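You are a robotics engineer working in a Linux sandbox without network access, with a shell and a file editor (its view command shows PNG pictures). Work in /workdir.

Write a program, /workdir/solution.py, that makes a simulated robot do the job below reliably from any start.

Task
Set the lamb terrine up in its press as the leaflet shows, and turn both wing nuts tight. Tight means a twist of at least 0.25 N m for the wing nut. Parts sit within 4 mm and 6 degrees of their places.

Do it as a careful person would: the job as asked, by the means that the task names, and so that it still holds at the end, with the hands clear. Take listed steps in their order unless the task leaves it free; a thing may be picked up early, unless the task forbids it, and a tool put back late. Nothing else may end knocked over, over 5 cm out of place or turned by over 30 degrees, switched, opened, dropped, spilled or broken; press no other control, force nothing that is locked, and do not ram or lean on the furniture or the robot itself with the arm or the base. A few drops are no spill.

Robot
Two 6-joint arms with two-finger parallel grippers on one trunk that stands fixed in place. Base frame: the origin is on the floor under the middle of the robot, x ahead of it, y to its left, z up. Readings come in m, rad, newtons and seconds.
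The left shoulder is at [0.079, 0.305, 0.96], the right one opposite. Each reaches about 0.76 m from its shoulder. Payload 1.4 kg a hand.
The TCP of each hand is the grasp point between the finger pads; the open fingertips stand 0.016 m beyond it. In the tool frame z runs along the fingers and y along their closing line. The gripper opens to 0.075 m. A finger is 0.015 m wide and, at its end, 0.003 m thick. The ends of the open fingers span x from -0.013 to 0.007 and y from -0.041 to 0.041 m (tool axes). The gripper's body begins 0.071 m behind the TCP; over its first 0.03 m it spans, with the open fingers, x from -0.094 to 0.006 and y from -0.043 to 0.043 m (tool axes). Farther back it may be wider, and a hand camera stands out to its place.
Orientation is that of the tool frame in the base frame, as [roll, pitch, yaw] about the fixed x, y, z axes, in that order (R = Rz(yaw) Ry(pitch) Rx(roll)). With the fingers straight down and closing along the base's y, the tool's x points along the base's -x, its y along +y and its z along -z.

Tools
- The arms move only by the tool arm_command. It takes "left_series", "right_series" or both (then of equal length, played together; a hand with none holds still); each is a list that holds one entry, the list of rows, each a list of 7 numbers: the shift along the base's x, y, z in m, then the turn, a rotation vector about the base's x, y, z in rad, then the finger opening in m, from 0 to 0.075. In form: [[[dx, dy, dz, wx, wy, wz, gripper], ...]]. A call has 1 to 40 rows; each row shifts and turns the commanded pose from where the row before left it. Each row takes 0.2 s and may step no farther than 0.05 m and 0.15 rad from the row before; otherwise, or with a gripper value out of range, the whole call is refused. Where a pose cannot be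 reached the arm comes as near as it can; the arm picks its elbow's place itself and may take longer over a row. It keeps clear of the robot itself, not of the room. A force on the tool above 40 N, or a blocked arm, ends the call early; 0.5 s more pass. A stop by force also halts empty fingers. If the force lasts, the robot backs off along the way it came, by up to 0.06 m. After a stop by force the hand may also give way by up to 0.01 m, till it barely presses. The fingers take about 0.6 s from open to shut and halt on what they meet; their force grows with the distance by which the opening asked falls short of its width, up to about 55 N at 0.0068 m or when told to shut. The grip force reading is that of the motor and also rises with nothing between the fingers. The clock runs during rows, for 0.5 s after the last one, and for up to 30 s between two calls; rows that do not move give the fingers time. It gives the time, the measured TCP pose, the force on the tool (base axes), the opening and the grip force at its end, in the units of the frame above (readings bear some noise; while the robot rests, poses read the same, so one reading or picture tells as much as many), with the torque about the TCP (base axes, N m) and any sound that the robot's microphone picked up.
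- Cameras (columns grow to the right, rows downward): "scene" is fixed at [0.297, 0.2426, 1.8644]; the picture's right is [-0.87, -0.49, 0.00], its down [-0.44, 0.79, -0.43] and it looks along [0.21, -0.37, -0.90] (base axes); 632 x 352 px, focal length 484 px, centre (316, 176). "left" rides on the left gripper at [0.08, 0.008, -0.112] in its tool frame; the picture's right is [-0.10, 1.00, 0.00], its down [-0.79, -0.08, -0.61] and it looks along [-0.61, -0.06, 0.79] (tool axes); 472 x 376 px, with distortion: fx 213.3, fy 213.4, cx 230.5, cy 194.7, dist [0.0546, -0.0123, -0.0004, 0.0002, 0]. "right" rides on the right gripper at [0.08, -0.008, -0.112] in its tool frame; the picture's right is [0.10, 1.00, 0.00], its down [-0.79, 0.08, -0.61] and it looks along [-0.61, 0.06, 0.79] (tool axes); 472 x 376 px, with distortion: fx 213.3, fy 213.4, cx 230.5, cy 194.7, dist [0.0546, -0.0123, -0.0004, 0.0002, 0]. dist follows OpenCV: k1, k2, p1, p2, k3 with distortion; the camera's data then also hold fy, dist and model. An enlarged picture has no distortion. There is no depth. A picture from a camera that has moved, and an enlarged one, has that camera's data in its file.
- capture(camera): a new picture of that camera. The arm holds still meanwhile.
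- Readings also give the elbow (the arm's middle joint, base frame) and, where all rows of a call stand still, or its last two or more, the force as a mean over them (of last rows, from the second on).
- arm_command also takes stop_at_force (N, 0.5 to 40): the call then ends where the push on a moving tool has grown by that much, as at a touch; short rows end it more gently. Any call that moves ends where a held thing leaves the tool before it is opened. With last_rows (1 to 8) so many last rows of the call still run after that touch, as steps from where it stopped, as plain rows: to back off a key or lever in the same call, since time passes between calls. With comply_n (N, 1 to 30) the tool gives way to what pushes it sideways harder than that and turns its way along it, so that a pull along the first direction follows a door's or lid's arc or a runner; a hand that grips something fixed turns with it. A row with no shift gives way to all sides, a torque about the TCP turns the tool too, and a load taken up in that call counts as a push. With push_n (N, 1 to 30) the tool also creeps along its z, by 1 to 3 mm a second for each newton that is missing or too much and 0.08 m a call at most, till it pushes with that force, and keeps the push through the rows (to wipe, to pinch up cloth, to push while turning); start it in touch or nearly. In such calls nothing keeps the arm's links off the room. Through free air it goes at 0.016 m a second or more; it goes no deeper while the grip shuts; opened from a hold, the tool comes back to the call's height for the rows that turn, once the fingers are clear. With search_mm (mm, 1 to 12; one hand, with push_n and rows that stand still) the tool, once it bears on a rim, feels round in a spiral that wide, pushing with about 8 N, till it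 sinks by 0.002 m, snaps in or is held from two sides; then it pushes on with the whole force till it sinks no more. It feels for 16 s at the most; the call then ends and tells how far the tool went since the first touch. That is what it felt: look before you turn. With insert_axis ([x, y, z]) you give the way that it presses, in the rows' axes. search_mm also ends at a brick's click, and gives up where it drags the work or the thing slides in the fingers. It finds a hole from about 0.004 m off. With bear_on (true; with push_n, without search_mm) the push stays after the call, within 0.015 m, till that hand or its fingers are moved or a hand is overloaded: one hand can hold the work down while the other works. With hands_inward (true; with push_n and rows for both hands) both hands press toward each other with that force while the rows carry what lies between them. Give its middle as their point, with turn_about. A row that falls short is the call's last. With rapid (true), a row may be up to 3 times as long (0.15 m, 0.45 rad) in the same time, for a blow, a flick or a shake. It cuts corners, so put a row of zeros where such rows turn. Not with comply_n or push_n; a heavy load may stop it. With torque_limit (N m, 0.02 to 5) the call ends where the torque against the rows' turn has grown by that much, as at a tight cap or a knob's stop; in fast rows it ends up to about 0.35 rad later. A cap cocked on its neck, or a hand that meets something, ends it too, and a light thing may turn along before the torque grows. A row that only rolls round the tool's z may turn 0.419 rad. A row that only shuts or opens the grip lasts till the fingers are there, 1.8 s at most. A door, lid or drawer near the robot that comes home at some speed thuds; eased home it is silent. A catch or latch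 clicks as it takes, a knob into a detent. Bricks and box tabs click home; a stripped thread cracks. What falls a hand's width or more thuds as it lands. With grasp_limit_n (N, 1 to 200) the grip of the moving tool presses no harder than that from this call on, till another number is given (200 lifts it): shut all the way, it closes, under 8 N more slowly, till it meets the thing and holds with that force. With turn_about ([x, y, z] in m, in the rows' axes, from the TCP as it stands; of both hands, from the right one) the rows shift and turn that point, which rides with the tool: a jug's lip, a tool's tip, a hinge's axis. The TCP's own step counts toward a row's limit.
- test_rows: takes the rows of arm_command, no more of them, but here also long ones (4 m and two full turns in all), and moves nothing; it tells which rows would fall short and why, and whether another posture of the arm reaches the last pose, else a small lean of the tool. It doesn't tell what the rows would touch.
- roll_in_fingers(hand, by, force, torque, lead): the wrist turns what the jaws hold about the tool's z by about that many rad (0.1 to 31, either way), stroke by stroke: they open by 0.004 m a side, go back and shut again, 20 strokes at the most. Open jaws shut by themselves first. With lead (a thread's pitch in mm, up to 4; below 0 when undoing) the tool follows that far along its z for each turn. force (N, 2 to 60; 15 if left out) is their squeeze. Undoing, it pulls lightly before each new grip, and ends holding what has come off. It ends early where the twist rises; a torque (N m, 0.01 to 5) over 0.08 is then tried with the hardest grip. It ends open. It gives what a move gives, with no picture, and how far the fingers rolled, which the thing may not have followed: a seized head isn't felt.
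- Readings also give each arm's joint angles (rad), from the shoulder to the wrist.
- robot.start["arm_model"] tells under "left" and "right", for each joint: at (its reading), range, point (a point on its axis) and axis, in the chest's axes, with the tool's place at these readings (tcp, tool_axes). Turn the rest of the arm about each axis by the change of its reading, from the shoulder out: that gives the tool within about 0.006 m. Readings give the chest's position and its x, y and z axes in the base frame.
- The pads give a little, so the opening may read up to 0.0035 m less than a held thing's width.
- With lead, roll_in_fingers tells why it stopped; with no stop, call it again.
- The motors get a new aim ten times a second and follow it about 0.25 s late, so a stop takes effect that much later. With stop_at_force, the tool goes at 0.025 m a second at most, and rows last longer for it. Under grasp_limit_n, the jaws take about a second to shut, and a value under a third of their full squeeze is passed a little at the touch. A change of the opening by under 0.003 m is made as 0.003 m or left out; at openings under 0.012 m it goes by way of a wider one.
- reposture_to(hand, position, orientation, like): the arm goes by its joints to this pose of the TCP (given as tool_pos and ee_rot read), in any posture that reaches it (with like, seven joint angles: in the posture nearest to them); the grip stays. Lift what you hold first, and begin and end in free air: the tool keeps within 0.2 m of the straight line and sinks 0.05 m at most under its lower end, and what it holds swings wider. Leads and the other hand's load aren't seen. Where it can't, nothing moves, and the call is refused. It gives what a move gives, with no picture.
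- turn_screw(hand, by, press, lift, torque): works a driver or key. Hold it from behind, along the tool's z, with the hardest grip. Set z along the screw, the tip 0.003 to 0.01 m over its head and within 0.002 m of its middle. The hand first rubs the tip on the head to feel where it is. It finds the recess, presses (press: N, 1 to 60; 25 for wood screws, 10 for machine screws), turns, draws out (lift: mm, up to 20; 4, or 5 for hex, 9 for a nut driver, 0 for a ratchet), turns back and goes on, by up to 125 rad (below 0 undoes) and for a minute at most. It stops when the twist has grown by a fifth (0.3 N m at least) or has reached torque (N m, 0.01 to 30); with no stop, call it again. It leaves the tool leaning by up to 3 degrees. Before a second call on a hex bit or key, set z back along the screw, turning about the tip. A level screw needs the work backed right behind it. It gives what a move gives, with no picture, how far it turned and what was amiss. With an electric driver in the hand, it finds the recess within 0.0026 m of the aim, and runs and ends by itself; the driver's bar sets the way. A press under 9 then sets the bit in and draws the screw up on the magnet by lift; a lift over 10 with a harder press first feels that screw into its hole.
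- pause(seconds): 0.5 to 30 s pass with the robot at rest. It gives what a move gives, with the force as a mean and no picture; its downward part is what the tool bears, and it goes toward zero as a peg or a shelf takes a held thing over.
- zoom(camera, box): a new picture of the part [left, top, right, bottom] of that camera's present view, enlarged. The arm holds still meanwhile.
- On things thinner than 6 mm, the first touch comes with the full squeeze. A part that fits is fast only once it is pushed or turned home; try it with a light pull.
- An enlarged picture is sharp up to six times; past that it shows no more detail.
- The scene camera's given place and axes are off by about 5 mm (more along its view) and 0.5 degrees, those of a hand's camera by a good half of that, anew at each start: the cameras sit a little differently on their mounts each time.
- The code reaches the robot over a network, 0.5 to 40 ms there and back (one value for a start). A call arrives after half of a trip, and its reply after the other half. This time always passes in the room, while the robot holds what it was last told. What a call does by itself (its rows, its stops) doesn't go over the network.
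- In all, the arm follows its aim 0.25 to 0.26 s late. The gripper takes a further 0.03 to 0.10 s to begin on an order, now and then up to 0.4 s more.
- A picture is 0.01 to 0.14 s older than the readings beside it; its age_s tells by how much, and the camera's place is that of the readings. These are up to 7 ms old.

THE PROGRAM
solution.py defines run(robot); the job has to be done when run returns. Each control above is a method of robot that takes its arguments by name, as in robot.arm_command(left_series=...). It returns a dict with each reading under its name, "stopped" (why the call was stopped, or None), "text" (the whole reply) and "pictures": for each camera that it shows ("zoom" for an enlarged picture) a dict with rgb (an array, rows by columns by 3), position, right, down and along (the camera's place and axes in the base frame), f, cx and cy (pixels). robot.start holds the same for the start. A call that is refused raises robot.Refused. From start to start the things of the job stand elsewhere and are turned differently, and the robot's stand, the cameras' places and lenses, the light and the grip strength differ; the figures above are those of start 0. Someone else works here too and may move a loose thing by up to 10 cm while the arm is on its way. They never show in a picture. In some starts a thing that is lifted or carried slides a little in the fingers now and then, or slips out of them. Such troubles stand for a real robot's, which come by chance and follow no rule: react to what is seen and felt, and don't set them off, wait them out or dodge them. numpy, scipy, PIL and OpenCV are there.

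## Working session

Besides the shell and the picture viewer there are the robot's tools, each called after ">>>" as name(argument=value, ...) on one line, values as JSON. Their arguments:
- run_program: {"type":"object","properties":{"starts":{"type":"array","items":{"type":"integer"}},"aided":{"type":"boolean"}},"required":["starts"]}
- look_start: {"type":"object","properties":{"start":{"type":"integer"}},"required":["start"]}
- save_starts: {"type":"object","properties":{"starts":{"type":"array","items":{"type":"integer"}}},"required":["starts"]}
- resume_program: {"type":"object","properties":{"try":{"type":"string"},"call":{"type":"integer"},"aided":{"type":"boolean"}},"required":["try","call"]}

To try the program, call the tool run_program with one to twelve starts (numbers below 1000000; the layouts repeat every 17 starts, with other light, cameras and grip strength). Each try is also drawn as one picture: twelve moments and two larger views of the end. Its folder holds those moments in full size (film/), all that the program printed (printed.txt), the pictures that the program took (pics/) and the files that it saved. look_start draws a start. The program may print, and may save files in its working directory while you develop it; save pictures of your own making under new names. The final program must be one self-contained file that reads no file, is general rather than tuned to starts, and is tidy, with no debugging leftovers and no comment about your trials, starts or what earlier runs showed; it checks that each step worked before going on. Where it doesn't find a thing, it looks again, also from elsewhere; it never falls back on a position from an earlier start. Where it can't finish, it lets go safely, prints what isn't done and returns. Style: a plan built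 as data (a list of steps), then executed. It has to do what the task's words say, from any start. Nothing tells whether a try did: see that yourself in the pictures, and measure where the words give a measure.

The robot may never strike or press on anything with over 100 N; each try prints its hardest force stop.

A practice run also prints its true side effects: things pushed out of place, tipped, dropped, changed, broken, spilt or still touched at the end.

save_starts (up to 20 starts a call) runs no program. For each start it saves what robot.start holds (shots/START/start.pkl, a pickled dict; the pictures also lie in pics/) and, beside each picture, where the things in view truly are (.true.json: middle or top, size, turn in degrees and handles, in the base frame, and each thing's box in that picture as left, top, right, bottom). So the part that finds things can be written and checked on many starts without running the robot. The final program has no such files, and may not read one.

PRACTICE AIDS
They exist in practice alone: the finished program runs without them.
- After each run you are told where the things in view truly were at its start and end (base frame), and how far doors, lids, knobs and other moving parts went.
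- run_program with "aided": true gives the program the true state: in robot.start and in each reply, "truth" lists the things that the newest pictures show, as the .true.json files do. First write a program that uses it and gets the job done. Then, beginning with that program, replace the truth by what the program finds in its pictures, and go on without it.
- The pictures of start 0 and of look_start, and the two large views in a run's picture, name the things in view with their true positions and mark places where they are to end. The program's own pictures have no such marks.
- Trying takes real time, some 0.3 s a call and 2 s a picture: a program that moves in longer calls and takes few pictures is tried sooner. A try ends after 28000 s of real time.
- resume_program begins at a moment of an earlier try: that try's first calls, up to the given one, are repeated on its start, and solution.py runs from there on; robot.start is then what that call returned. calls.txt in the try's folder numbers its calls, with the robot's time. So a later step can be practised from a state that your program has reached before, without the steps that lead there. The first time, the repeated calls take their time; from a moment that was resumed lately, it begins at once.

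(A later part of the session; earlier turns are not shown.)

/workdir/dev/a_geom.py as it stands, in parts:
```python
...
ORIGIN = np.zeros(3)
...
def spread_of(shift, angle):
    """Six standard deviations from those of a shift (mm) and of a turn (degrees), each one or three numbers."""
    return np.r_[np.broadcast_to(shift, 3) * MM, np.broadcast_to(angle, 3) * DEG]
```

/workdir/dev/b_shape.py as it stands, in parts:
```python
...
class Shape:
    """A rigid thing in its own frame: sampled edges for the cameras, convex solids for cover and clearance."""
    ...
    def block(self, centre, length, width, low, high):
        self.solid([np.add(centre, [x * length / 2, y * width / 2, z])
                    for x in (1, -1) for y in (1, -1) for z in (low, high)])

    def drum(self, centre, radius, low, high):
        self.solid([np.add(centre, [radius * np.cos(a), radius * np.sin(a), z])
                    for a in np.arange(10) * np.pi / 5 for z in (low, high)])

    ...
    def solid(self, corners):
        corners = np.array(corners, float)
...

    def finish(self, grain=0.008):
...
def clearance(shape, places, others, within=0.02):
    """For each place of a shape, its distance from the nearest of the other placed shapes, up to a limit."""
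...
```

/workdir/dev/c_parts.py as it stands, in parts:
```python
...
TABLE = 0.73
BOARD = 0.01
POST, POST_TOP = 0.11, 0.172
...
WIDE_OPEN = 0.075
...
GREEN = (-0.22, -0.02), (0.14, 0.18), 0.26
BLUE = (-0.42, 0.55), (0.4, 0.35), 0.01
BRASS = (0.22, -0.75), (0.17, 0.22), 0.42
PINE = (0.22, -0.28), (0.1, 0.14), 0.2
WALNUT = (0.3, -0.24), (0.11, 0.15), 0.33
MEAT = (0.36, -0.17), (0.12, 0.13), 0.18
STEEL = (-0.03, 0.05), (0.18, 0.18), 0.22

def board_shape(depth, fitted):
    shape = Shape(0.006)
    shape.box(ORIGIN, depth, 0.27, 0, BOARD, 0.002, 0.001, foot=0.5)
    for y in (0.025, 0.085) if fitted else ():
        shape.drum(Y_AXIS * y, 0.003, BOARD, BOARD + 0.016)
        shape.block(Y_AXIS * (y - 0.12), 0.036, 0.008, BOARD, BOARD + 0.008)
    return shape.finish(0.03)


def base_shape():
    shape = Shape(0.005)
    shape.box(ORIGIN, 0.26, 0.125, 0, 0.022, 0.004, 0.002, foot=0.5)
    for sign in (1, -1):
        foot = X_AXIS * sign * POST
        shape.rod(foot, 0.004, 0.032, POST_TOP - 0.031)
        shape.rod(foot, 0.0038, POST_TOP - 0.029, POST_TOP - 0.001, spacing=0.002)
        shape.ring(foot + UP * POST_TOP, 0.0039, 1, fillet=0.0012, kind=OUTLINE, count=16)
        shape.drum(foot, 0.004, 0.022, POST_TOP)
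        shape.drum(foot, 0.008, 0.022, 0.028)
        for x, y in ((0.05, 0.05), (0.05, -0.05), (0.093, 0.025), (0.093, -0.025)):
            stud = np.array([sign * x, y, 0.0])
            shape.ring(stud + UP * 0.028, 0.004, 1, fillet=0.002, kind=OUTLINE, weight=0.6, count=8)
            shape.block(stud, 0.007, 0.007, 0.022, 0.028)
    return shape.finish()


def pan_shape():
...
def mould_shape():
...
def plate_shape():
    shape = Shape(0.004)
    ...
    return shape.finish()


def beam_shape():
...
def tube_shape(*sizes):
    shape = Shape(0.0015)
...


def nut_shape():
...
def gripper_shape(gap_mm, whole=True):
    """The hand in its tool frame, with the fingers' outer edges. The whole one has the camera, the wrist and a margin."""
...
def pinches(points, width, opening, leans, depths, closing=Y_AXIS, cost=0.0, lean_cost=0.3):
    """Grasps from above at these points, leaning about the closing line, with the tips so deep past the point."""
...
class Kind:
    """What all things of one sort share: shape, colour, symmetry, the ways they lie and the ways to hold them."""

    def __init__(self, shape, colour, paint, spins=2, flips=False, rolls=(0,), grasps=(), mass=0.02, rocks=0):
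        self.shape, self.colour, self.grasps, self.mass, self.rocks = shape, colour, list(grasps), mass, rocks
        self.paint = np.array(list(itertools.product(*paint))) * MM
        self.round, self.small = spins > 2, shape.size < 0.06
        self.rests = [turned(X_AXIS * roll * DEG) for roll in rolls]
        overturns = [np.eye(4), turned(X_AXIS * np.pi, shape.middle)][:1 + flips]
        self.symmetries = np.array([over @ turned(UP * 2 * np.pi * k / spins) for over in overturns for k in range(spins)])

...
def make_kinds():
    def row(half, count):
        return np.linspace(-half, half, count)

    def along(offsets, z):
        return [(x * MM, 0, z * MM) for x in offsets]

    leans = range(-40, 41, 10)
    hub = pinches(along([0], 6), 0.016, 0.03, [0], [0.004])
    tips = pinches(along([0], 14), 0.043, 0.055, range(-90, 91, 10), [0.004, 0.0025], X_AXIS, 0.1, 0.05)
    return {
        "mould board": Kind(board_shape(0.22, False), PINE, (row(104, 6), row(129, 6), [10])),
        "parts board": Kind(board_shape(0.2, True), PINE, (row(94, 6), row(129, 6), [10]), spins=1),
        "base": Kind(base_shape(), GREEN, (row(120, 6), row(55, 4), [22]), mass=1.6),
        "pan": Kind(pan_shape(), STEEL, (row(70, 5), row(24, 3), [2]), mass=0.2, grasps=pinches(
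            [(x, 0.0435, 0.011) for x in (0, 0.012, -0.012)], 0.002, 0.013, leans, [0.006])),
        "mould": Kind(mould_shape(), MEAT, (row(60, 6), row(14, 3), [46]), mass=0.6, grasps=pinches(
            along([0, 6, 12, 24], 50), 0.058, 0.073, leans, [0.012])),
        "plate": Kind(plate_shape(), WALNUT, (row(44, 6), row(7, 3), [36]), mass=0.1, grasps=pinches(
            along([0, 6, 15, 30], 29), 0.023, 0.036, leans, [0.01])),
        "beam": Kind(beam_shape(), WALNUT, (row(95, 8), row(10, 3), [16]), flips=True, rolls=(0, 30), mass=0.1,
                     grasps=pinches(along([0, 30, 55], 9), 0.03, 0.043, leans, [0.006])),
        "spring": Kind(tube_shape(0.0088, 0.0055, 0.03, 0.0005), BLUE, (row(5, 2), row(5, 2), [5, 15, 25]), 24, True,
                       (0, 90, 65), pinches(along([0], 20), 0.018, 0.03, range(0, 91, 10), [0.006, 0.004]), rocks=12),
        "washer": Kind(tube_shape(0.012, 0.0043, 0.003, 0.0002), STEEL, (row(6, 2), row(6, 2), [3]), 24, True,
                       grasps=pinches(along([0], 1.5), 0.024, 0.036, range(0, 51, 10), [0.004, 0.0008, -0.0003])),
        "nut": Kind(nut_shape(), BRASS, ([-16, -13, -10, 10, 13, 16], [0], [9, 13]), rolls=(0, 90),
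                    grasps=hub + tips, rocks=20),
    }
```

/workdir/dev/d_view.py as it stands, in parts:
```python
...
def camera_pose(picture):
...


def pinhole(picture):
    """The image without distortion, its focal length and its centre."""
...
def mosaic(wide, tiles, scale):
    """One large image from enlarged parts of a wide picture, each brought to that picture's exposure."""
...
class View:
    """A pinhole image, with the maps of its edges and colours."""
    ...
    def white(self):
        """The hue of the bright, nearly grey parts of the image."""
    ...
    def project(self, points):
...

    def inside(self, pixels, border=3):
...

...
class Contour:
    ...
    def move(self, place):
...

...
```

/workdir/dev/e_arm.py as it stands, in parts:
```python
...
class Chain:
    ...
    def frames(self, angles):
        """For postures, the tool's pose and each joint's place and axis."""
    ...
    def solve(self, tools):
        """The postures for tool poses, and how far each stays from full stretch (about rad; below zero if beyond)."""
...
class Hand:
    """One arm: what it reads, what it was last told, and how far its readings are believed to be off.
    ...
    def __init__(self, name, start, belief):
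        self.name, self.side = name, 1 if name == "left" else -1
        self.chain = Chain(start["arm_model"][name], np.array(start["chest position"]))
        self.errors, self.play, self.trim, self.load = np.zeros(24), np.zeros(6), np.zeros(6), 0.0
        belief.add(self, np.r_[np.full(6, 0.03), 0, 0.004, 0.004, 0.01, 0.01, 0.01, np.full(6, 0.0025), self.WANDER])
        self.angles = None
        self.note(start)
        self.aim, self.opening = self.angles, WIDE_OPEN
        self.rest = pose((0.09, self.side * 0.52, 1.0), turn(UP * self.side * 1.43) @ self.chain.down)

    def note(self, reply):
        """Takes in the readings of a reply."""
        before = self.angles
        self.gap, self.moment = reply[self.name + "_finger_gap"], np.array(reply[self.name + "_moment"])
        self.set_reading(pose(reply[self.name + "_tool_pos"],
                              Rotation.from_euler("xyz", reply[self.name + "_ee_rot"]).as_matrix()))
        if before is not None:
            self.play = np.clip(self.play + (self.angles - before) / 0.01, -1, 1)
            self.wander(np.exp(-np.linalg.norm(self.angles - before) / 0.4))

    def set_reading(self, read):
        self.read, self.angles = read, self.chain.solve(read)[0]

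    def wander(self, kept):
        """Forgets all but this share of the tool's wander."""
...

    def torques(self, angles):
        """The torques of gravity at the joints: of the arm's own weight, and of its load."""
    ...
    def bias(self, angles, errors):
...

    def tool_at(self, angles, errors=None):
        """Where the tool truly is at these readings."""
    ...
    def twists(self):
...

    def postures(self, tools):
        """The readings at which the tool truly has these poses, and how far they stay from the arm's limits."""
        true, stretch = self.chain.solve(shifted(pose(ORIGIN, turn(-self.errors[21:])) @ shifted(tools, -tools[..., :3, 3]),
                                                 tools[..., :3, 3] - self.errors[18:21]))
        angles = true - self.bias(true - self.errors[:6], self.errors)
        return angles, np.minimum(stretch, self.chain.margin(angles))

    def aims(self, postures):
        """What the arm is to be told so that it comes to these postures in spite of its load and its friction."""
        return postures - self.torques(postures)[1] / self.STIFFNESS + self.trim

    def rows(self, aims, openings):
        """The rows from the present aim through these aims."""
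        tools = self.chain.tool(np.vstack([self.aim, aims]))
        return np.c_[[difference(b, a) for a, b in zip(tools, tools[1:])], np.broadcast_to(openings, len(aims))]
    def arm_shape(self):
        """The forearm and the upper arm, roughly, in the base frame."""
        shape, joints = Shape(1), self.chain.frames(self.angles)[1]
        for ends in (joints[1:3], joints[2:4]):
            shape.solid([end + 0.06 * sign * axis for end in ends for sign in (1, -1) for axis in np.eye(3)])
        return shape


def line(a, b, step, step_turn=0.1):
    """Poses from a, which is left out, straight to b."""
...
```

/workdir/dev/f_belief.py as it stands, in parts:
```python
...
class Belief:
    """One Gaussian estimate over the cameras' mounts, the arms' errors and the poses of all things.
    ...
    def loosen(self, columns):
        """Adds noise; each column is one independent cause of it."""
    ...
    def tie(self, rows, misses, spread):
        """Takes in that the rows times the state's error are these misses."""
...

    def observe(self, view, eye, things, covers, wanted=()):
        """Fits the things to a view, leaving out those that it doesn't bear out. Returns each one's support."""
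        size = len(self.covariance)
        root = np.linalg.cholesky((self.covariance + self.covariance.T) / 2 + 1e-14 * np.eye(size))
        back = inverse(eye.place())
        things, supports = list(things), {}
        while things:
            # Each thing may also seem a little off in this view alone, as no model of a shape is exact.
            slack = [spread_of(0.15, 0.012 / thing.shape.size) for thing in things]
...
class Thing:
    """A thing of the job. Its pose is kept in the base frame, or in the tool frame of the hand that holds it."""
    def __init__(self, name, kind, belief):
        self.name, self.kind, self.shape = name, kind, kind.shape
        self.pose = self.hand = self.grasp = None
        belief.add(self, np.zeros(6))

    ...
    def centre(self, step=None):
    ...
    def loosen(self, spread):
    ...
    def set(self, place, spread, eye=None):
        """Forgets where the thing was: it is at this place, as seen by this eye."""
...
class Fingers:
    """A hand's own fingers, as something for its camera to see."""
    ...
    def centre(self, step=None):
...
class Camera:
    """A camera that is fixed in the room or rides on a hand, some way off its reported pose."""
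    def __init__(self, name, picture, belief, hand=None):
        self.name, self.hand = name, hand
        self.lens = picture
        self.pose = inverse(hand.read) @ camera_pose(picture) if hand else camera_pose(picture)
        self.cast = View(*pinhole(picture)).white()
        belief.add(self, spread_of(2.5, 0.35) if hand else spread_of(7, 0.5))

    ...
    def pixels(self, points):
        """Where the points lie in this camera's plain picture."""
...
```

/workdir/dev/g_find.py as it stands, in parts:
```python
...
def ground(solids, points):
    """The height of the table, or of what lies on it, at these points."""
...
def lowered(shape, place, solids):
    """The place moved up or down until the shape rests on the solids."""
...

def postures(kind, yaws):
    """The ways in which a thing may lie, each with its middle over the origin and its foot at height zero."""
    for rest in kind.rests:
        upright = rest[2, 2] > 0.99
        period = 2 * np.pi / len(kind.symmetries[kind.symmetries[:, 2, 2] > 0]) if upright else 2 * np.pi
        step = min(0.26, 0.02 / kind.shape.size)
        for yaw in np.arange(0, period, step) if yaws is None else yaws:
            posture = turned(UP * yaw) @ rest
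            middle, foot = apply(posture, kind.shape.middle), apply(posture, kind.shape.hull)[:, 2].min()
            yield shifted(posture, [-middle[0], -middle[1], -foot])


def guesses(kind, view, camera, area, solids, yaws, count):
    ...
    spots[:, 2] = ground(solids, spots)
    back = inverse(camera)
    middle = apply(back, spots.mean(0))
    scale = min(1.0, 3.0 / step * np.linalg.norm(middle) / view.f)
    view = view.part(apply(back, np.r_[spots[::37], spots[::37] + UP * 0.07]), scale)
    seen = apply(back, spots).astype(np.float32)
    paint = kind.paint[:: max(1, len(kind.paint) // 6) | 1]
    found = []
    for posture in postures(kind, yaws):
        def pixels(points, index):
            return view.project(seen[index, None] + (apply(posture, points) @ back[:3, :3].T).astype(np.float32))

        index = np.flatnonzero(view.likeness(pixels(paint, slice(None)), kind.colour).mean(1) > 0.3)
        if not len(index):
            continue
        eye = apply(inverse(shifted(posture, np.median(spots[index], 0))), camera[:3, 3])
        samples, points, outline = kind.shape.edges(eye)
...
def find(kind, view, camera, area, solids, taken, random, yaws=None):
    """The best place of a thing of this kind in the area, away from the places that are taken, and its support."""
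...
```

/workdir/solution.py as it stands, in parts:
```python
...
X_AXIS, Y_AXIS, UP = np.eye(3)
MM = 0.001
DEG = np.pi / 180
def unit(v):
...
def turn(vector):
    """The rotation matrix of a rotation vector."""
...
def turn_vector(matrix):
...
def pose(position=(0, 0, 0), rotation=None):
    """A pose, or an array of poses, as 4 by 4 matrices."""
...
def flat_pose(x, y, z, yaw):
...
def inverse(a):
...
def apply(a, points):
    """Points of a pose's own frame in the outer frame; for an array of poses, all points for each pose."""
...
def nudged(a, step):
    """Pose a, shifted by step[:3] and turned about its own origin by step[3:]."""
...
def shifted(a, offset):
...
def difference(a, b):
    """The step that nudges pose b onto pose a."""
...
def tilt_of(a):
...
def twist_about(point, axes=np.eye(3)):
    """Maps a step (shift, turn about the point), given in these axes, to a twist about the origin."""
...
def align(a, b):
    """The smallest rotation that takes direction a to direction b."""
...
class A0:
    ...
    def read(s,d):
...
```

```bash
cd /workdir/dev; python - <<'E'
p='e_arm.py';s=open(p).read()
a=s.index("    def postures(self, tools):");b=s.index("    def aims(")
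s=s[:a]+'''    def postures(self, tools):
        """About the readings at which the tool truly has these poses, and how far they stay from the arm's limits."""
        true, stretch = self.chain.solve(tools)
        angles = true - self.bias(self.angles, self.errors)
        return angles, np.minimum(stretch, self.chain.margin(angles))

    def exact(self, tools):
        """The readings at which the tool truly has these poses."""
        angles, true = self.postures(tools)[0], self.chain.solve(tools)[0]
        for _ in range(3):
            angles = angles + true - self.chain.solve(self.tool_at(angles))[0]
        return angles

'''+s[b:]
a=s.index("    def note(self, reply):");b=s.index("    def set_reading")
s=s[:a]+'''    def note(self, reply, way=()):
        """Takes in the readings of a reply, after a move by way of these postures."""
        self.gap, self.moment = reply[self.name + "_finger_gap"], np.array(reply[self.name + "_moment"])
        self.set_reading(pose(reply[self.name + "_tool_pos"],
                              Rotation.from_euler("xyz", reply[self.name + "_ee_rot"]).as_matrix()))
        changes = np.diff([self.noted, *way, self.angles], axis=0)
        for change in changes:
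            self.play = np.clip(self.play + change / 0.01, -1, 1)
        self.wander(np.exp(-0.02 - np.linalg.norm(changes, axis=1).sum() / 0.4))
        self.noted = self.angles

'''+s[b:]
s=s.replace('''        self.angles = None
        self.note(start)
        self.aim, self.opening = self.angles, WIDE_OPEN
''','''        self.noted = np.zeros(6)
        self.note(start)
        self.aim, self.opening, self.held = self.angles, WIDE_OPEN, None
        self.camera = Camera(name, start["pictures"][name], belief, self)
''')
s=s.replace("        return shape\n\n\ndef line","        return shape.finish(0.03)\n\n\ndef line")
open(p,'w').write(s)

p='f_belief.py';s=open(p).read()
s=s.replace('''    def observe(self, view''','''    def doubt(self, thing, eye):
        """The standard deviation of a thing's place as an eye sees it, in its worst direction."""
        rows = np.linalg.solve(twist_about(thing.centre()), thing.twists() - eye.twists())[:3]
        return np.sqrt(np.linalg.eigvalsh(rows @ self.covariance @ rows.T)[-1])

    def observe(self, view''')
s=s.replace('''        self.pose = inverse(hand.read) @ camera_pose(picture) if hand else camera_pose(picture)
''','''        self.pose = self.mount = inverse(hand.read) @ camera_pose(picture) if hand else camera_pose(picture)
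''')
s=s.replace('''        self.cast = View(*pinhole(picture)).white()
''','''        self.cast = np.zeros(2)
''')
s=s.replace('''        self.pose = self.hand = self.grasp = None
''','''        self.pose = self.hand = self.grasp = self.seat = None
''')
open(p,'w').write(s)

p='c_parts.py';s=open(p).read()
a=s.index("def board_shape");b=s.index("def base_shape")
s=s[:a]+'''def add_fittings(shape):
    """The pegs and rails on the parts board."""
    for y in (0.025, 0.085):
        shape.drum(Y_AXIS * y, 0.003, BOARD, BOARD + 0.016)
        shape.block(Y_AXIS * (y - 0.12), 0.036, 0.008, BOARD, BOARD + 0.008)
    return shape


def board_shape(depth, fitted):
    shape = Shape(0.006)
    shape.box(ORIGIN, depth, 0.27, 0, BOARD, 0.002, 0.001, foot=0.5)
    return (add_fittings(shape) if fitted else shape).finish(0.012)


def blocks_shape(*spans):
    """Plain blocks, each given by its lowest and highest corner."""
    shape = Shape(1)
    for low, high in spans:
        shape.solid(list(itertools.product(*zip(low, high))))
    return shape.finish(0.03)


'''+s[b:]
s=s.replace('''grasps=(), mass=0.02, rocks=0):
        self.shape, self.colour, self.grasps, self.mass, self.rocks = shape, colour, list(grasps), mass, rocks
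''','''grasps=(), mass=0.02, skews=(), rocks=()):
        self.shape, self.colour, self.grasps, self.mass = shape, colour, list(grasps), mass
        # By how many degrees the closing line may be askew, and by how many a thing that is set down rights itself.
        self.skews, self.rocks = skews, rocks
''')
a=s.index("    leans = range(-40, 41, 10)")
s=s[:a]+'''    leans = range(-40, 41, 10)
    posts = [grasp for heading in range(-60, 61, 10) for grasp in pinches(
        [(POST, 0, 0.125), (POST, 0, 0.105)], 0.008, 0.045, range(-85, 86, 5), [0.016], turn(UP * heading * DEG)[0],
        lean_cost=0)]
    tips = pinches(along([0], 14), 0.043, 0.057, range(-90, 91, 10), [0.004, 0.0025], X_AXIS, lean_cost=0.05)
    return {
        "mould board": Kind(board_shape(0.22, False), PINE, (row(104, 6), row(129, 6), [10])),
        "parts board": Kind(board_shape(0.2, True), PINE, (row(94, 6), row(129, 6), [10]), spins=1),
        "base": Kind(base_shape(), GREEN, (row(120, 6), row(55, 4), [22]), mass=1.6, grasps=posts),
        "pan": Kind(pan_shape(), STEEL, (row(70, 5), row(24, 3), [2]), mass=0.2, skews=(5, 10, 15), grasps=pinches(
            [(x, 0.0435, 0.011) for x in (0, 0.012, -0.012)], 0.002, 0.015, leans, [0.006])),
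        "mould": Kind(mould_shape(), MEAT, (row(60, 6), row(14, 3), [46]), mass=0.6, skews=(5, 10), grasps=pinches(
            along([0, 6, 12, 24], 50), 0.058, WIDE_OPEN, leans, [0.012])),
        "plate": Kind(plate_shape(), WALNUT, (row(44, 6), row(7, 3), [36]), mass=0.1, skews=(6, 12), grasps=pinches(
            along([0, 6, 15, 30], 29), 0.023, 0.038, leans, [0.01])),
        "beam": Kind(beam_shape(), WALNUT, (row(95, 8), row(10, 3), [16]), flips=True, rolls=(0, 30), mass=0.1,
                     skews=(5, 10, 15), grasps=pinches(along([0, 30, 55], 9), 0.03, 0.045, leans, [0.006, 0.004])),
        "spring": Kind(tube_shape(0.0088, 0.0055, 0.03, 0.0005), BLUE, (row(5, 2), row(5, 2), [5, 15, 25]), 24, True,
                       (0, 90, 65), pinches(along([0], 20), 0.018, 0.03, range(0, 91, 10), [0.006, 0.004]), rocks=(5, 10)),
        "washer": Kind(tube_shape(0.012, 0.0043, 0.003, 0.0002), STEEL, (row(6, 2), row(6, 2), [3]), 24, True,
                       grasps=pinches(along([0], 1.5), 0.024, 0.036, range(0, 51, 10), [0.004, 0.0008, -0.0003])),
        "nut": Kind(nut_shape(), BRASS, ([-16, -13, -10, 10, 13, 16], [0], [9, 13]), rolls=(0, 90), grasps=tips,
                    skews=(5,), rocks=(8, 16)),
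    }

'''
open(p,'w').write(s)

p='g_find.py';s=open(p).read()
s=s.replace('''def postures(kind, yaws):
    """The ways in which a thing may lie, each with its middle over the origin and its foot at height zero."""
    for rest in kind.rests:
        upright = rest[2, 2] > 0.99
        period = 2 * np.pi / len(kind.symmetries[kind.symmetries[:, 2, 2] > 0]) if upright else 2 * np.pi
        step = min(0.26, 0.02 / kind.shape.size)
''','''def steadiness(shape, place, solids):
    """How far the shape's middle lies inside the points on which it rests."""
    points = apply(place, shape.skin)
    feet = points[points[:, 2] - ground(solids, points) < 0.8 * MM, :2]
    if len(feet) < 3:
        return -1.0
    return cv2.pointPolygonTest(cv2.convexHull(np.float32(feet / MM)), apply(place, shape.middle)[:2] / MM, True) * MM


def lies(kind, rests, step, yaws=None):
    """The ways in which a thing may lie, each with its middle over the origin and its foot at height zero."""
    for rest in rests:
        upright = rest[2, 2] > 0.99
        period = 2 * np.pi / len(kind.symmetries[kind.symmetries[:, 2, 2] > 0]) if upright else 2 * np.pi
''').replace("for posture in postures(kind, yaws):","for posture in lies(kind, kind.rests, min(0.26, 0.02 / kind.shape.size), yaws):")
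open(p,'w').write(s)
s=open('lib.py').read().replace('[a-j]_','[a-m]_');open('lib.py','w').write(s)
E
cat > h_bench.py <<'E'
# ---------------------------------------------------------------- seeing and moving

class Trouble(Exception):
    """A step did not go as planned."""


WORK_AREA = (0.2, -0.47), (0.8, 0.42)
STOCK = ("mould board", "parts board", "base", "mould", "pan", "plate", "beam", "spring", "spring", "nut", "nut",
         "washer", "washer")
VIEWPOINTS = (0.27, 0.17, -0.3), (0.33, 0.36, -0.7), (0.33, 0.03, -0.3)
STAR = np.r_[np.eye(3), -np.eye(3)]
FOUND = 0.6

TABLE_TOP = blocks_shape(((0.15, -0.8, TABLE - 0.05), (1.1, 0.8, TABLE)))
PLATFORM = blocks_shape(((-0.2, -0.36, 0.5), (0.15, 0.36, 0.88)))
FITTINGS = add_fittings(Shape(1)).finish()
# Other people's things stand beside the boards and behind them; these blocks are in the boards' frames.
LEFT_OF_BOARDS = blocks_shape(((-0.14, 0.165, 0), (0.06, 0.5, 0.07)), ((0.06, 0.15, 0), (0.18, 0.5, 0.135)))
RIGHT_OF_BOARDS = blocks_shape(((-0.12, -0.45, 0), (0.2, -0.155, 0.03)), ((-0.1, -0.45, 0), (0.2, -0.2, 0.07)))
BEHIND_BOARDS = blocks_shape(((0.33, -0.5, 0), (0.5, 0.8, 0.25)))


class Bench:
    """The robot at its table: its hands and cameras, the things of the job, and the ways to look and to move."""

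    def __init__(self, robot):
        self.robot, self.belief = robot, Belief()
        self.hands = [Hand(name, robot.start, self.belief) for name in ("left", "right")]
        self.scene = Camera("scene", robot.start["pictures"]["scene"], self.belief)
        kinds = make_kinds()
        self.things = [Thing(name, kinds[name], self.belief) for name in STOCK]
        self.boards, self.base = self.things[:2], self.things[2]
        self.unchecked = list(self.hands)

    def named(self, name):
        return [thing for thing in self.things if thing.name == name]

    def known(self):
        return [thing for thing in self.things if thing.pose is not None]

    def solids(self, without=()):
        return [(thing.shape, thing.place()) for thing in self.known() if thing not in without and not thing.hand]

    def floors(self):
        """What loose things may lie on."""
        return [(thing.shape, thing.place()) for thing in self.known()
                if thing in self.boards or thing is self.base or thing.seat and not thing.kind.small]

    def surroundings(self):
        zones = [(PLATFORM, np.eye(4))]
        for shape, board in zip((LEFT_OF_BOARDS, RIGHT_OF_BOARDS, BEHIND_BOARDS), self.boards + self.boards[1:]):
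            if board.pose is not None:
                zones.append((shape, flat_pose(*board.pose[:2, 3], TABLE, 0)))
        return zones

    def obstacles(self, without=()):
        return self.solids(without) + self.surroundings() + [(TABLE_TOP, np.eye(4))]

    # ---- moving

    def send(self, series, **options):
        """Plays {hand: (postures, openings)}. Returns why the move was stopped, if it was."""
        aims = {hand: hand.aims(np.array(postures)) for hand, (postures, _) in series.items()}
        rows = {hand: hand.rows(aims[hand], openings) for hand, (_, openings) in series.items()}
        for first in range(0, max(map(len, rows.values())), 40):
            reply = self.robot.arm_command(
                **{hand.name + "_series": [rows[hand][first:first + 40].tolist()] for hand in series}, **options)
            if reply["stopped"]:
                break
        for hand, (postures, _) in series.items():
            hand.note(reply, postures[:-4] if len(postures) > 9 and not reply["stopped"] else ())
            hand.aim, hand.opening = hand.angles if reply["stopped"] else aims[hand][-1], rows[hand][-1, 6]
        return reply["stopped"]

    def follow(self, ways, speed=0.03):
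        """Moves {hand: postures} through these postures, with this mean step for a row and a gentle start and end."""
        paths = {hand: np.vstack([hand.aim - hand.aims(hand.angles) + hand.angles, way]) for hand, way in ways.items()}
        lengths = 1e-6
        for hand, path in paths.items():
            tools = hand.chain.tool(path)
            steps = np.array([difference(b, a) for a, b in zip(tools, tools[1:])])
            lengths = np.maximum(lengths, np.max([np.linalg.norm(steps[:, :3], axis=1) / speed,
                                                  np.linalg.norm(steps[:, 3:], axis=1) / min(0.085, 5 * speed),
                                                  np.abs(np.diff(path, axis=0)).max(1) / 0.1], axis=0))
        marks = np.r_[0, np.cumsum(lengths)]
        times = np.linspace(0, 1, int(marks[-1]) + 2)[1:]
        times = np.r_[times - np.sin(2 * np.pi * times) / (4 * np.pi), 1] * marks[-1]
        stopped = self.send({hand: (np.transpose([np.interp(times, marks, joint) for joint in path.T]), hand.opening)
                             for hand, path in paths.items()})
        if stopped:
            raise Trouble(f"a move was stopped: {stopped}")

    def slide(self, hand, tool, speed=0.012):
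        """Moves the tool in a straight line."""
        self.follow({hand: hand.exact(line(hand.place(), tool, 0.01))}, speed)

    def settle(self, goals, tolerance=0.6 * MM, tries=4):
        """Trims the aims until the hands in {hand: tool} are at their goals."""
        for _ in range(tries):
            if all(np.linalg.norm(difference(tool, hand.place()) * [1, 1, 0.6, 0.06, 0.06, 0.06]) < tolerance
                   for hand, tool in goals.items()):
                break
            for hand, tool in goals.items():
                hand.trim = np.clip(hand.aim + 0.8 * (hand.exact(tool) - hand.angles) - hand.aims(hand.exact(tool))
                                    + hand.trim, -0.07, 0.07)
            self.follow({hand: [hand.exact(tool)] for hand, tool in goals.items()}, 0.01)

    def set_fingers(self, openings):
        self.send({hand: ([hand.aim - hand.aims(hand.angles) + hand.angles] * 3, opening) for hand, opening in openings.items()})

    def room(self, hand, tools, obstacles, within):
        """How far the hand and what it holds stay from the obstacles at these poses."""
        gap = clearance(gripper_shape(round(max(hand.gap, hand.opening) / MM)), tools, obstacles, within)
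        if hand.held:
            gap = np.minimum(gap, clearance(hand.held.shape, tools @ hand.held.pose, obstacles, within))
        return gap

    def travel(self, hand, tool, margin=0.025):
        """Moves the tool to a pose by the lowest way that keeps clear of everything."""
        other = self.hands[hand is self.hands[0]]
        obstacles = self.obstacles() + [(gripper_shape(75), other.place()), (other.arm_shape(), np.eye(4))]
        start, goal = hand.angles, hand.exact(tool)
        ends = hand.tool_at(np.array([start, goal]))
        end_room = self.room(hand, ends, obstacles, margin)
        best = None
        for rise_a, rise_b, pull in sorted(itertools.product((0, 0.03, 0.07, 0.12, 0.18), (0, 0.03, 0.07, 0.12, 0.18),
                                                             (0, 0.1)), key=sum):
            corners = [start, hand.raised(start, rise_a, pull), hand.raised(goal, rise_b, pull), goal]
            way = np.vstack([np.linspace(a, b, int(np.abs(b - a).max() / 0.035) + 2)[1:] for a, b in zip(corners, corners[1:])])
            tools = hand.tool_at(way)
            away = np.linalg.norm(tools[:, None, :3, 3] - ends[:, :3, 3], axis=2)
            wanted = np.minimum(margin, (end_room - 0.002 + 0.2 * away).min(1))
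            lack = np.max(wanted - self.room(hand, tools, obstacles, margin))
            if best is None or lack < best[0] - 0.001:
                best = lack, way
            if lack <= 0:
                break
        if best[0] > 0.7 * margin:
            raise Trouble("there is no clear way for the hand")
        hand.trim = np.zeros(6)
        self.follow({hand: best[1]})

    def retire(self, hand):
        if np.linalg.norm(difference(hand.rest, hand.read)[:3]) > 0.08:
            self.travel(hand, hand.rest)

    # ---- looking

    def picture(self, camera, box=None):
        reply = self.robot.zoom(camera=camera.name, box=box) if box else self.robot.capture(camera=camera.name)
        picture = reply["pictures"]["zoom" if box else camera.name]
        if camera.hand:
            camera.hand.set_reading(camera_pose(picture) @ inverse(camera.mount))
        return picture

    def observe(self, view, camera, wanted=()):
        """Takes in what a view shows of all known things. Returns the support of those that should show."""
        back, shown = inverse(camera.place()), [thing for thing in wanted if thing not in self.things]
        for thing in self.known():
            points = apply(back @ thing.place(), thing.shape.skin)
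            if view.inside(view.project(points[points[:, 2] > 0.02]), -10).any():
                shown.append(thing)
        covers = []
        for hand in self.hands:
            own = hand is camera.hand
            if not own or not any(isinstance(thing, Fingers) for thing in wanted):
                covers.append((gripper_shape(round(hand.gap / MM), not own), back @ hand.place(), MM if own else 0.008))
            if not own:
                covers.append((hand.arm_shape(), back, 0.01))
        return self.belief.observe(view, camera, shown, covers, wanted)

    def look(self, camera, things, focus=None):
        """Enlarges the things, or just these points of them. Returns the weakest support among the things."""
        points = np.vstack([apply(thing.place(), thing.shape.hull) for thing in things]) if focus is None else focus
        margin = 0.006 + 2.5 * max(self.belief.doubt(thing, camera) for thing in things)
        box = camera.box((points[:, None] + margin * STAR).reshape(-1, 3))
        supports = self.observe(View(*pinhole(self.picture(camera, box)), camera.cast), camera, things)
        return min(supports.get(thing, 0.0) for thing in things)

    def panorama(self, camera, grid):
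        """A sharp view of the work area, put together from enlarged pictures."""
        wide = self.picture(camera)
        camera.cast = View(*pinhole(wide)).white()
        cell = np.array(wide["rgb"].shape[1::-1]) // grid
        points = np.stack(np.meshgrid(*np.linspace(*WORK_AREA, 30).T, [TABLE, TABLE + 0.07]), -1).reshape(-1, 3)
        cells = [corner for corner in np.unique(camera.pixels(points) // cell, axis=0) if 0 <= min(corner) <= max(corner) < grid]
        tiles = [self.picture(camera, [int(edge) for edge in np.r_[corner * cell, (corner + 1) * cell]]) for corner in cells]
        return View(*mosaic(wide, tiles, grid), camera.cast)

    def lay(self, thing):
        """Takes in that a loose thing rests on what is under it, and level if it can."""
        place, shape = thing.place(), thing.shape
        floors = [] if thing in self.boards else [floor for floor in self.floors() if floor[0] is not shape]
        axis = place[:3, 2] * np.sign(place[2, 2] + 1e-9)
        level = lowered(shape, nudged(place, np.r_[ORIGIN, turn_vector(align(axis, UP))], thing.centre()), floors)
        rows = self.belief.rows(thing, np.eye(6))
        if axis[2] > np.cos((20 if thing.kind.small else 8) * DEG) and steadiness(shape, level, floors) > 1.5 * MM:
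            misses = np.r_[apply(level, shape.middle) - thing.centre(), difference(level, place)[3:]]
            self.belief.tie(rows[2:5], misses[2:5], spread_of(0.3, 0.02 / shape.size)[2:5])
        elif thing.kind.small:
            drops = [lowered(shape, shifted(place, 0.003 * way), floors)[2, 3] - place[2, 3] for way in STAR[[0, 1, 3, 4]]]
            if np.ptp(drops) < 1.5 * MM:
                self.belief.tie(rows[2:3], [np.mean(drops)], [0.7 * MM])

    def seek(self, thing, view, camera, area, least=FOUND):
        """Searches a view for a thing. If it shows with at least this support, the thing is taken to be there."""
        board = thing in self.boards
        twins = [other.place() for other in (self.boards if board else self.named(thing.name))
                 if other is not thing and other.pose is not None]
        floors = [] if board else [floor for floor in self.floors() if floor[0] is not thing.shape]
        place, support = find(thing.kind, view, camera.place(), area, floors, twins, self.belief.random,
                              np.arange(-4, 5) * 0.05 if board else None)
        if support >= least:
            thing.set(place, spread_of(2, 8) if thing.kind.small else spread_of(2, 1.5), camera)
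            # A camera tells little about distance: the thing may lie anywhere along its ray.
            self.belief.loosen(self.belief.rows(thing, np.eye(6))[:3].T @ unit(thing.centre() - camera.place()[:3, 3])[:, None] * 0.006)
            self.lay(thing)
        return support >= least

    def search(self, camera, grid, afresh):
        """Looks for the missing things; afresh, also for those loose things that someone may have moved."""
        view = self.panorama(camera, grid)
        supports = self.observe(view, camera)
        for thing in self.things:
            if thing.pose is None:
                self.seek(thing, view, camera, WORK_AREA)
            elif afresh and not thing.hand and not thing.seat and thing not in self.boards:
                support = supports.get(thing, 0.0)
                if not self.seek(thing, view, camera, WORK_AREA, max(FOUND, support + 0.04)) and supports.get(thing, 1) < 0.4:
                    thing.pose = None
        self.observe(view, camera)

    def calibrate(self, hand):
        """Finds how the hand's camera sits, from its own fingers and from the things that are known."""
        for opening in (0.03, WIDE_OPEN):
            self.set_fingers({hand: opening})
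            fingers = Fingers(hand)
            self.look(hand.camera, [fingers], apply(hand.place(), fingers.shape.point))

    def survey(self):
        """Looks over the table, from more and more places, until every thing is found."""
        for hand in self.hands:
            self.retire(hand)
        self.search(self.scene, 4, True)
        for (x, y, yaw), hand in itertools.product(VIEWPOINTS, self.hands):
            if len(self.known()) < len(self.things) or hand in self.unchecked:
                self.travel(hand, pose((x, hand.side * y, 1.0), turn(UP * hand.side * yaw) @ hand.chain.down))
                wide = View(*pinhole(self.picture(hand.camera)))
                self.observe(wide, hand.camera)
                if hand in self.unchecked:
                    hand.camera.cast = wide.white()
                    self.calibrate(hand)
                    self.unchecked.remove(hand)
                if len(self.known()) < len(self.things):
                    self.search(hand.camera, 3, False)
                self.retire(hand)
        missing = [thing.name for thing in self.things if thing.pose is None]
        if missing:
            raise Trouble("not found: " + ", ".join(missing))


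E
python - <<'E'
p='/workdir/dev/e_arm.py';s=open(p).read()
s=s.replace('''    def aims(self''','''    def raised(self, angles, rise, pull):
        """A posture with the tool so much higher and nearer, and as near as it takes to reach that height."""
        if not rise and not pull:
            return angles
        tool = self.chain.tool(angles)
        inward = unit((self.chain.foot - tool[:3, 3]) * [1, 1, 0])
        postures, stretch = self.chain.solve(shifted(tool, UP * rise + np.arange(pull, 0.3, 0.01)[:, None] * inward))
        return np.clip(postures[np.argmax(stretch > 0.08)], *(self.chain.limits + [0.06, -0.06]).T)

    def aims(self''')
open(p,'w').write(s)
E
cat > build.py <<'E'
import sys,glob
mods=sorted(glob.glob('/workdir/dev/[a-m]_*.py'))
s='\n\n\n'.join(open(f).read().strip('\n') for f in mods)+'\n'
for extra in sys.argv[1:]:s+='\n\n'+open('/workdir/dev/'+extra).read()
open('/workdir/solution.py','w').write(s);compile(s,'solution.py','exec');print(s.count('\n'),'lines')
E
cat > dbg.py <<'E'
# development only: logging wrapped round the real code
import pickle,time,traceback,sys
np.set_printoptions(precision=2,suppress=True,linewidth=200)
TN={'press base':'base','drip pan':'pan','terrine mould':'mould','pressing plate':'plate','press beam':'beam','mould board':'mould board','press parts board':'parts board','press spring':'spring','thick washer':'washer','wing nut':'nut'}
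class Dbg: n=0;t=0;calls=0;truth=None;log=open('log.txt','w',buffering=1);bench=None;t0=time.time();moves=[]
def say(*a):print('%4d %5.0f %5.0f'%(Dbg.calls,Dbg.t,time.time()-Dbg.t0),*a,file=Dbg.log)
class Spy:
    def __init__(s,r):s.r=r;s.start=r.start;s.Refused=r.Refused
    def __getattr__(s,k):
        def f(**kw):
            d=getattr(s.r,k)(**kw);Dbg.calls+=1;Dbg.t=d.get('t',Dbg.t);Dbg.last=d
            if d.get('truth'):Dbg.truth=d['truth']
            if d.get('stopped'):say('STOPPED',d['stopped'])
            ex=[l for l in d['text'].split('\n') if k not in('zoom','capture') and not l.startswith(('t:','left','right','chest'))]
            if ex:say('TEXT',ex)
            return d
        return f
def versus(t):
    tr=[x for x in Dbg.truth or [] if TN.get(x['name'])==getattr(t,'name',0)]
    if not tr:return ''
    x=min(tr,key=lambda x:np.linalg.norm(x['centre']-t.centre()));return '(%.0f %.0f %.0f|%.0f/%d)'%(*((t.centre()-x['centre'])*1e3),tilt_of(t.place())/DEG,x['tilt'])
_fit=fit_edges
def fit_edges(view,*a):
    out=_fit(view,*a);Dbg.fit=(view,out[2],np.linalg.norm(out[0]));return out
_obs=Bench.observe
def observe(self,view,camera,wanted=()):
    Dbg.fit=None;Dbg.bench=self;sup=_obs(self,view,camera,wanted);Dbg.n+=1
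    say('  see',Dbg.n,camera.name,'f%.0f'%view.f,'z%.1f'%(Dbg.fit[2] if Dbg.fit else -1),' '.join('%s%s %.2f%s'%('*'*(t in wanted),getattr(t,'name','fingers')[:7].replace(' ','_'),s,versus(t) if t in wanted else '') for t,s in sup.items()))
    k=1 if view.width>1000 else 2;im=cv2.resize(view.rgb[...,::-1],None,fx=k,fy=k,interpolation=cv2.INTER_CUBIC)
    for c in (Dbg.fit[1] if Dbg.fit else []):
        for u in (c.pixels+.5)*k-.5:
            if abs(u).max()<1e4:cv2.circle(im,(int(u[0]*16),int(u[1]*16)),20,(255,0,255),-1,cv2.LINE_AA,4)
    cv2.putText(im,'%d %s'%(Dbg.n,camera.name),(8,40),0,1.4,(0,255,255),3);cv2.imwrite('see%03d.jpg'%Dbg.n,im);return sup
Bench.observe=observe
_send=Bench.send
def send(self,series,**kw):
    r=_send(self,series,**kw)
    for h,(p,o) in series.items():Dbg.moves.append(dict(n=Dbg.calls,h=h.name,aim=h.aim,goal=p[-1],q=h.angles,load=h.load,tau=h.torques(h.angles)[1],gap=h.gap,m=h.moment,f=Dbg.last[h.name+'_wrist_force'],rows=len(p)))
    return r
Bench.send=send
def dump(b,name):
    pickle.dump(dict(things=[(t.name,t.pose) for t in b.things],errors=[h.errors for h in b.hands],start={k:v for k,v in b.robot.start.items()},moves=Dbg.moves),open(name,'wb'))
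E
cat > r1.py <<'E'
def run(robot):
    b=Bench(Spy(robot));b.survey()
    b.robot.capture(camera='scene')
    for t in b.things:say(t.name,t.centre()*1e3,versus(t),'doubt',[round(b.belief.doubt(t,h)*1e3,1) for h in b.hands])
    for h in b.hands:say(h.name,h.errors[:6]/DEG,difference(h.camera.pose,h.camera.mount)*1e3)
    dump(b,'state.pkl')
E
python build.py dbg.py r1.py
```

```text
1517 lines
```

>>> run_program(starts=[29,30,31,32,33], aided=true)

```text
start 29: the program ran to its end; ended at 68 s after 27 calls; force stops 0; side effects: none; picture: runs/009_start29/film.png
truly, at the start (base frame, m): press base middle [0.582, 0.051, 0.816], turned 94.0 degrees; drip pan middle [0.42, 0.215, 0.748], turned -90.0 degrees; terrine mould middle [0.305, 0.22, 0.77], turned -90.0 degrees; pressing plate middle [0.365, 0.073, 0.758], turned 0.0 degrees; press beam middle [0.433, -0.125, 0.748], turned -90.0 degrees; press spring middle [0.422, 0.023, 0.745], turned 95.0 degrees; thick washer middle [0.365, -0.16, 0.749], turned 90.0 degrees; press spring middle [0.367, -0.016, 0.755], turned -99.0 degrees; thick washer middle [0.365, -0.22, 0.749], turned 90.0 degrees; wing nut middle [0.293, -0.1, 0.748], turned 151.0 degrees; wing nut middle [0.309, -0.243, 0.748], turned 124.0 degrees; press parts board middle [0.365, -0.125, 0.743], turned -90.0 degrees; tea towel middle [0.388, -0.429, 0.759], its own corners [[0.537, -0.384, 0.737], [0.4, -0.407, 0.737], [0.268, -0.503, 0.748], [0.359, -0.442, 0.788]], 19% lying open; wooden tray middle [0.41, -0.405, 0.747], turned -90.0 degrees; mould board middle [0.365, 0.175, 0.735], turned -90.0 degrees; mixing wheel middle [0.292, 0.375, 0.754], turned 90.0 degrees
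truly, at the end (base frame, m): press base middle [0.582, 0.051, 0.816], turned 94.0 degrees; drip pan middle [0.42, 0.215, 0.748], turned -90.0 degrees; terrine mould middle [0.305, 0.22, 0.77], turned -90.0 degrees; pressing plate middle [0.365, 0.073, 0.758], turned 0.0 degrees; press beam middle [0.433, -0.125, 0.748], turned -90.0 degrees; press spring middle [0.422, 0.023, 0.745], turned 95.0 degrees; thick washer middle [0.365, -0.16, 0.749], turned 90.0 degrees; press spring middle [0.367, -0.016, 0.755], turned -99.0 degrees; thick washer middle [0.365, -0.22, 0.749], turned 90.0 degrees; wing nut middle [0.293, -0.1, 0.748], turned 151.0 degrees; wing nut middle [0.309, -0.243, 0.748], turned 124.0 degrees; spout cap middle [0.292, 0.46, 0.748], turned 90.0 degrees; goat cheese round middle [0.267, 0.673, 0.748], turned 90.0 degrees; mixing wheel middle [0.292, 0.375, 0.754], turned 90.0 degrees; shaker lid middle [0.377, 0.468, 0.766], turned 90.0 degrees; drying board middle [0.337, 0.42, 0.739], turned -90.0 degrees

start 30: the program ran to its end; ended at 68 s after 29 calls; force stops 0; side effects: none; picture: runs/009_start30/film.png
truly, at the start (base frame, m): press base middle [0.63, 0.08, 0.816], turned 97.0 degrees; drip pan middle [0.464, 0.221, 0.748], turned -90.0 degrees; terrine mould middle [0.349, 0.226, 0.77], turned -90.0 degrees; pressing plate middle [0.409, 0.079, 0.758], turned 0.0 degrees; press beam middle [0.483, -0.125, 0.748], turned -90.0 degrees; press spring middle [0.512, 0.107, 0.755], turned -112.0 degrees; thick washer middle [0.415, -0.16, 0.749], turned 90.0 degrees; press spring middle [0.51, 0.026, 0.744], turned 44.0 degrees; thick washer middle [0.415, -0.22, 0.749], turned 90.0 degrees; wing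 nut middle [0.527, -0.118, 0.738], turned 90.0 degrees; wing nut middle [0.367, -0.075, 0.748], turned -91.0 degrees; mould board middle [0.409, 0.181, 0.735], turned -90.0 degrees; press parts board middle [0.415, -0.125, 0.743], turned -90.0 degrees; mixing wheel middle [0.342, 0.375, 0.754], turned 90.0 degrees; sealing ring middle [0.427, 0.375, 0.75], turned 90.0 degrees; shaker beaker middle [0.53, 0.37, 0.796], turned -90.0 degrees
truly, at the end (base frame, m): press base middle [0.63, 0.08, 0.816], turned 97.0 degrees; drip pan middle [0.464, 0.221, 0.748], turned -90.0 degrees; terrine mould middle [0.349, 0.226, 0.77], turned -90.0 degrees; pressing plate middle [0.409, 0.079, 0.758], turned 0.0 degrees; press beam middle [0.483, -0.125, 0.748], turned -90.0 degrees; press spring middle [0.512, 0.107, 0.755], turned -112.0 degrees; thick washer middle [0.415, -0.16, 0.749], turned 90.0 degrees; press spring middle [0.51, 0.026, 0.744], turned 44.0 degrees; thick washer middle [0.415, -0.22, 0.749], turned 90.0 degrees; wing nut middle [0.527, -0.118, 0.738], turned 90.0 degrees; wing nut middle [0.367, -0.075, 0.748], turned -91.0 degrees; spout cap middle [0.342, 0.46, 0.748], turned 90.0 degrees; mixing wheel middle [0.342, 0.375, 0.754], turned 90.0 degrees; drying board middle [0.387, 0.42, 0.739], turned -90.0 degrees; shaker lid middle [0.427, 0.468, 0.766], turned 90.0 degrees; tea towel middle [0.438, -0.429, 0.759], its own corners [[0.587, -0.384, 0.737], [0.45, -0.407, 0.737], [0.318, -0.503, 0.748], [0.409, -0.442, 0.788]], 19% lying open

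start 31: the program ran to its end; ended at 68 s after 24 calls; force stops 0; side effects: none; picture: runs/009_start31/film.png
truly, at the start (base frame, m): press base middle [0.684, 0.163, 0.816], turned -81.0 degrees; drip pan middle [0.52, 0.215, 0.748], turned -90.0 degrees; terrine mould middle [0.405, 0.22, 0.77], turned -90.0 degrees; pressing plate middle [0.465, 0.073, 0.758], turned 0.0 degrees; press beam middle [0.533, -0.125, 0.748], turned -90.0 degrees; press spring middle [0.596, -0.042, 0.745], turned -11.0 degrees; thick washer middle [0.465, -0.16, 0.749], turned 90.0 degrees; press spring middle [0.467, 0.028, 0.744], turned 129.0 degrees; thick washer middle [0.465, -0.22, 0.749], turned 90.0 degrees; wing nut middle [0.426, -0.24, 0.748], turned -105.0 degrees; wing nut middle [0.385, -0.1, 0.748], turned 139.0 degrees; press parts board middle [0.465, -0.125, 0.743], turned -90.0 degrees; mould board middle [0.465, 0.175, 0.735], turned -90.0 degrees; tea towel middle [0.488, -0.429, 0.759], its own corners [[0.637, -0.384, 0.737], [0.5, -0.407, 0.737], [0.368, -0.503, 0.748], [0.459, -0.442, 0.788]], 19% lying open; wooden tray middle [0.51, -0.405, 0.747], turned -90.0 degrees; mixing wheel middle [0.392, 0.375, 0.754], turned 90.0 degrees
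truly, at the end (base frame, m): press base middle [0.684, 0.163, 0.816], turned -81.0 degrees; drip pan middle [0.52, 0.215, 0.748], turned -90.0 degrees; terrine mould middle [0.405, 0.22, 0.77], turned -90.0 degrees; pressing plate middle [0.465, 0.073, 0.758], turned 0.0 degrees; press beam middle [0.533, -0.125, 0.748], turned -90.0 degrees; press spring middle [0.596, -0.042, 0.745], turned -11.0 degrees; thick washer middle [0.465, -0.16, 0.749], turned 90.0 degrees; press spring middle [0.467, 0.028, 0.744], turned 129.0 degrees; thick washer middle [0.465, -0.22, 0.749], turned 90.0 degrees; wing nut middle [0.426, -0.24, 0.748], turned -105.0 degrees; wing nut middle [0.385, -0.1, 0.748], turned 139.0 degrees; spout cap middle [0.392, 0.46, 0.748], turned 90.0 degrees; goat cheese round middle [0.367, 0.673, 0.748], turned 90.0 degrees; mixing wheel middle [0.392, 0.375, 0.754], turned 90.0 degrees

start 32: the program ran to its end; ended at 69 s after 28 calls; force stops 0; side effects: none; picture: runs/009_start32/film.png
truly, at the start (base frame, m): press base middle [0.674, -0.13, 0.816], turned -95.0 degrees; drip pan middle [0.588, 0.095, 0.747], turned -172.0 degrees; terrine mould middle [0.411, 0.067, 0.77], turned -89.0 degrees; pressing plate middle [0.474, -0.079, 0.758], turned 1.0 degrees; press beam middle [0.533, -0.284, 0.748], turned -90.0 degrees; press spring middle [0.455, -0.151, 0.755], turned 3.0 degrees; thick washer middle [0.465, -0.319, 0.749], turned 90.0 degrees; press spring middle [0.492, -0.231, 0.755], turned -172.0 degrees; thick washer middle [0.465, -0.379, 0.749], turned 90.0 degrees; wing nut middle [0.405, -0.272, 0.748], turned 82.0 degrees; wing nut middle [0.411, -0.386, 0.748], turned -99.0 degrees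; mould board middle [0.472, 0.023, 0.735], turned -89.0 degrees; press parts board middle [0.465, -0.284, 0.743], turned -90.0 degrees; mixing wheel middle [0.392, 0.225, 0.754], turned 90.0 degrees; sealing ring middle [0.477, 0.225, 0.75], turned 90.0 degrees; drying board middle [0.437, 0.27, 0.739], turned -90.0 degrees
truly, at the end (base frame, m): press base middle [0.674, -0.13, 0.816], turned -95.0 degrees; drip pan middle [0.588, 0.095, 0.747], turned -172.0 degrees; terrine mould middle [0.411, 0.067, 0.77], turned -89.0 degrees; pressing plate middle [0.474, -0.079, 0.758], turned 1.0 degrees; press beam middle [0.533, -0.284, 0.748], turned -90.0 degrees; press spring middle [0.455, -0.151, 0.755], turned 3.0 degrees; thick washer middle [0.465, -0.319, 0.749], turned 90.0 degrees; press spring middle [0.492, -0.231, 0.755], turned -172.0 degrees; thick washer middle [0.465, -0.379, 0.749], turned 90.0 degrees; wing nut middle [0.405, -0.272, 0.748], turned 82.0 degrees; wing nut middle [0.411, -0.386, 0.748], turned -99.0 degrees; goat cheese round middle [0.367, 0.523, 0.748], turned 90.0 degrees; topping board middle [0.367, 0.715, 0.735], turned -90.0 degrees; spout cap middle [0.392, 0.31, 0.748], turned 90.0 degrees; lamb patty middle [0.467, 0.557, 0.747], turned 90.0 degrees

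start 33: the program ran to its end; ended at 68 s after 30 calls; force stops 0; side effects: none; picture: runs/009_start33/film.png
truly, at the start (base frame, m): press base middle [0.627, 0.117, 0.816], turned -88.0 degrees; drip pan middle [0.47, 0.265, 0.748], turned -90.0 degrees; terrine mould middle [0.355, 0.27, 0.77], turned -90.0 degrees; pressing plate middle [0.415, 0.123, 0.758], turned 0.0 degrees; press beam middle [0.298, 0.047, 0.745], turned 91.0 degrees; press spring middle [0.544, 0.09, 0.739], turned 75.0 degrees; thick washer middle [0.415, -0.11, 0.749], turned 90.0 degrees; press spring middle [0.479, 0.034, 0.755], turned -28.0 degrees; thick washer middle [0.415, -0.17, 0.749], turned 90.0 degrees; wing nut middle [0.365, 0.015, 0.748], turned 13.0 degrees; wing nut middle [0.302, -0.178, 0.738], turned 7.0 degrees; press parts board middle [0.415, -0.075, 0.743], turned -90.0 degrees; tea towel middle [0.438, -0.379, 0.759], its own corners [[0.587, -0.334, 0.737], [0.45, -0.357, 0.737], [0.318, -0.453, 0.748], [0.409, -0.392, 0.788]], 19% lying open; wooden tray middle [0.46, -0.355, 0.747], turned -90.0 degrees; mould board middle [0.415, 0.225, 0.735], turned -90.0 degrees; mixing wheel middle [0.342, 0.425, 0.754], turned 90.0 degrees
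truly, at the end (base frame, m): press base middle [0.627, 0.117, 0.816], turned -88.0 degrees; drip pan middle [0.47, 0.265, 0.748], turned -90.0 degrees; terrine mould middle [0.355, 0.27, 0.77], turned -90.0 degrees; pressing plate middle [0.415, 0.123, 0.758], turned 0.0 degrees; press beam middle [0.298, 0.047, 0.745], turned 91.0 degrees; press spring middle [0.544, 0.09, 0.739], turned 75.0 degrees; thick washer middle [0.415, -0.11, 0.749], turned 90.0 degrees; press spring middle [0.479, 0.034, 0.755], turned -28.0 degrees; thick washer middle [0.415, -0.17, 0.749], turned 90.0 degrees; wing nut middle [0.365, 0.015, 0.748], turned 13.0 degrees; wing nut middle [0.302, -0.178, 0.738], turned 7.0 degrees; spout cap middle [0.342, 0.51, 0.748], turned 90.0 degrees; mixing wheel middle [0.342, 0.425, 0.754], turned 90.0 degrees; drying board middle [0.387, 0.47, 0.739], turned -90.0 degrees; shaker lid middle [0.427, 0.518, 0.766], turned 90.0 degrees; sealing ring middle [0.427, 0.425, 0.75], turned 90.0 degrees
```

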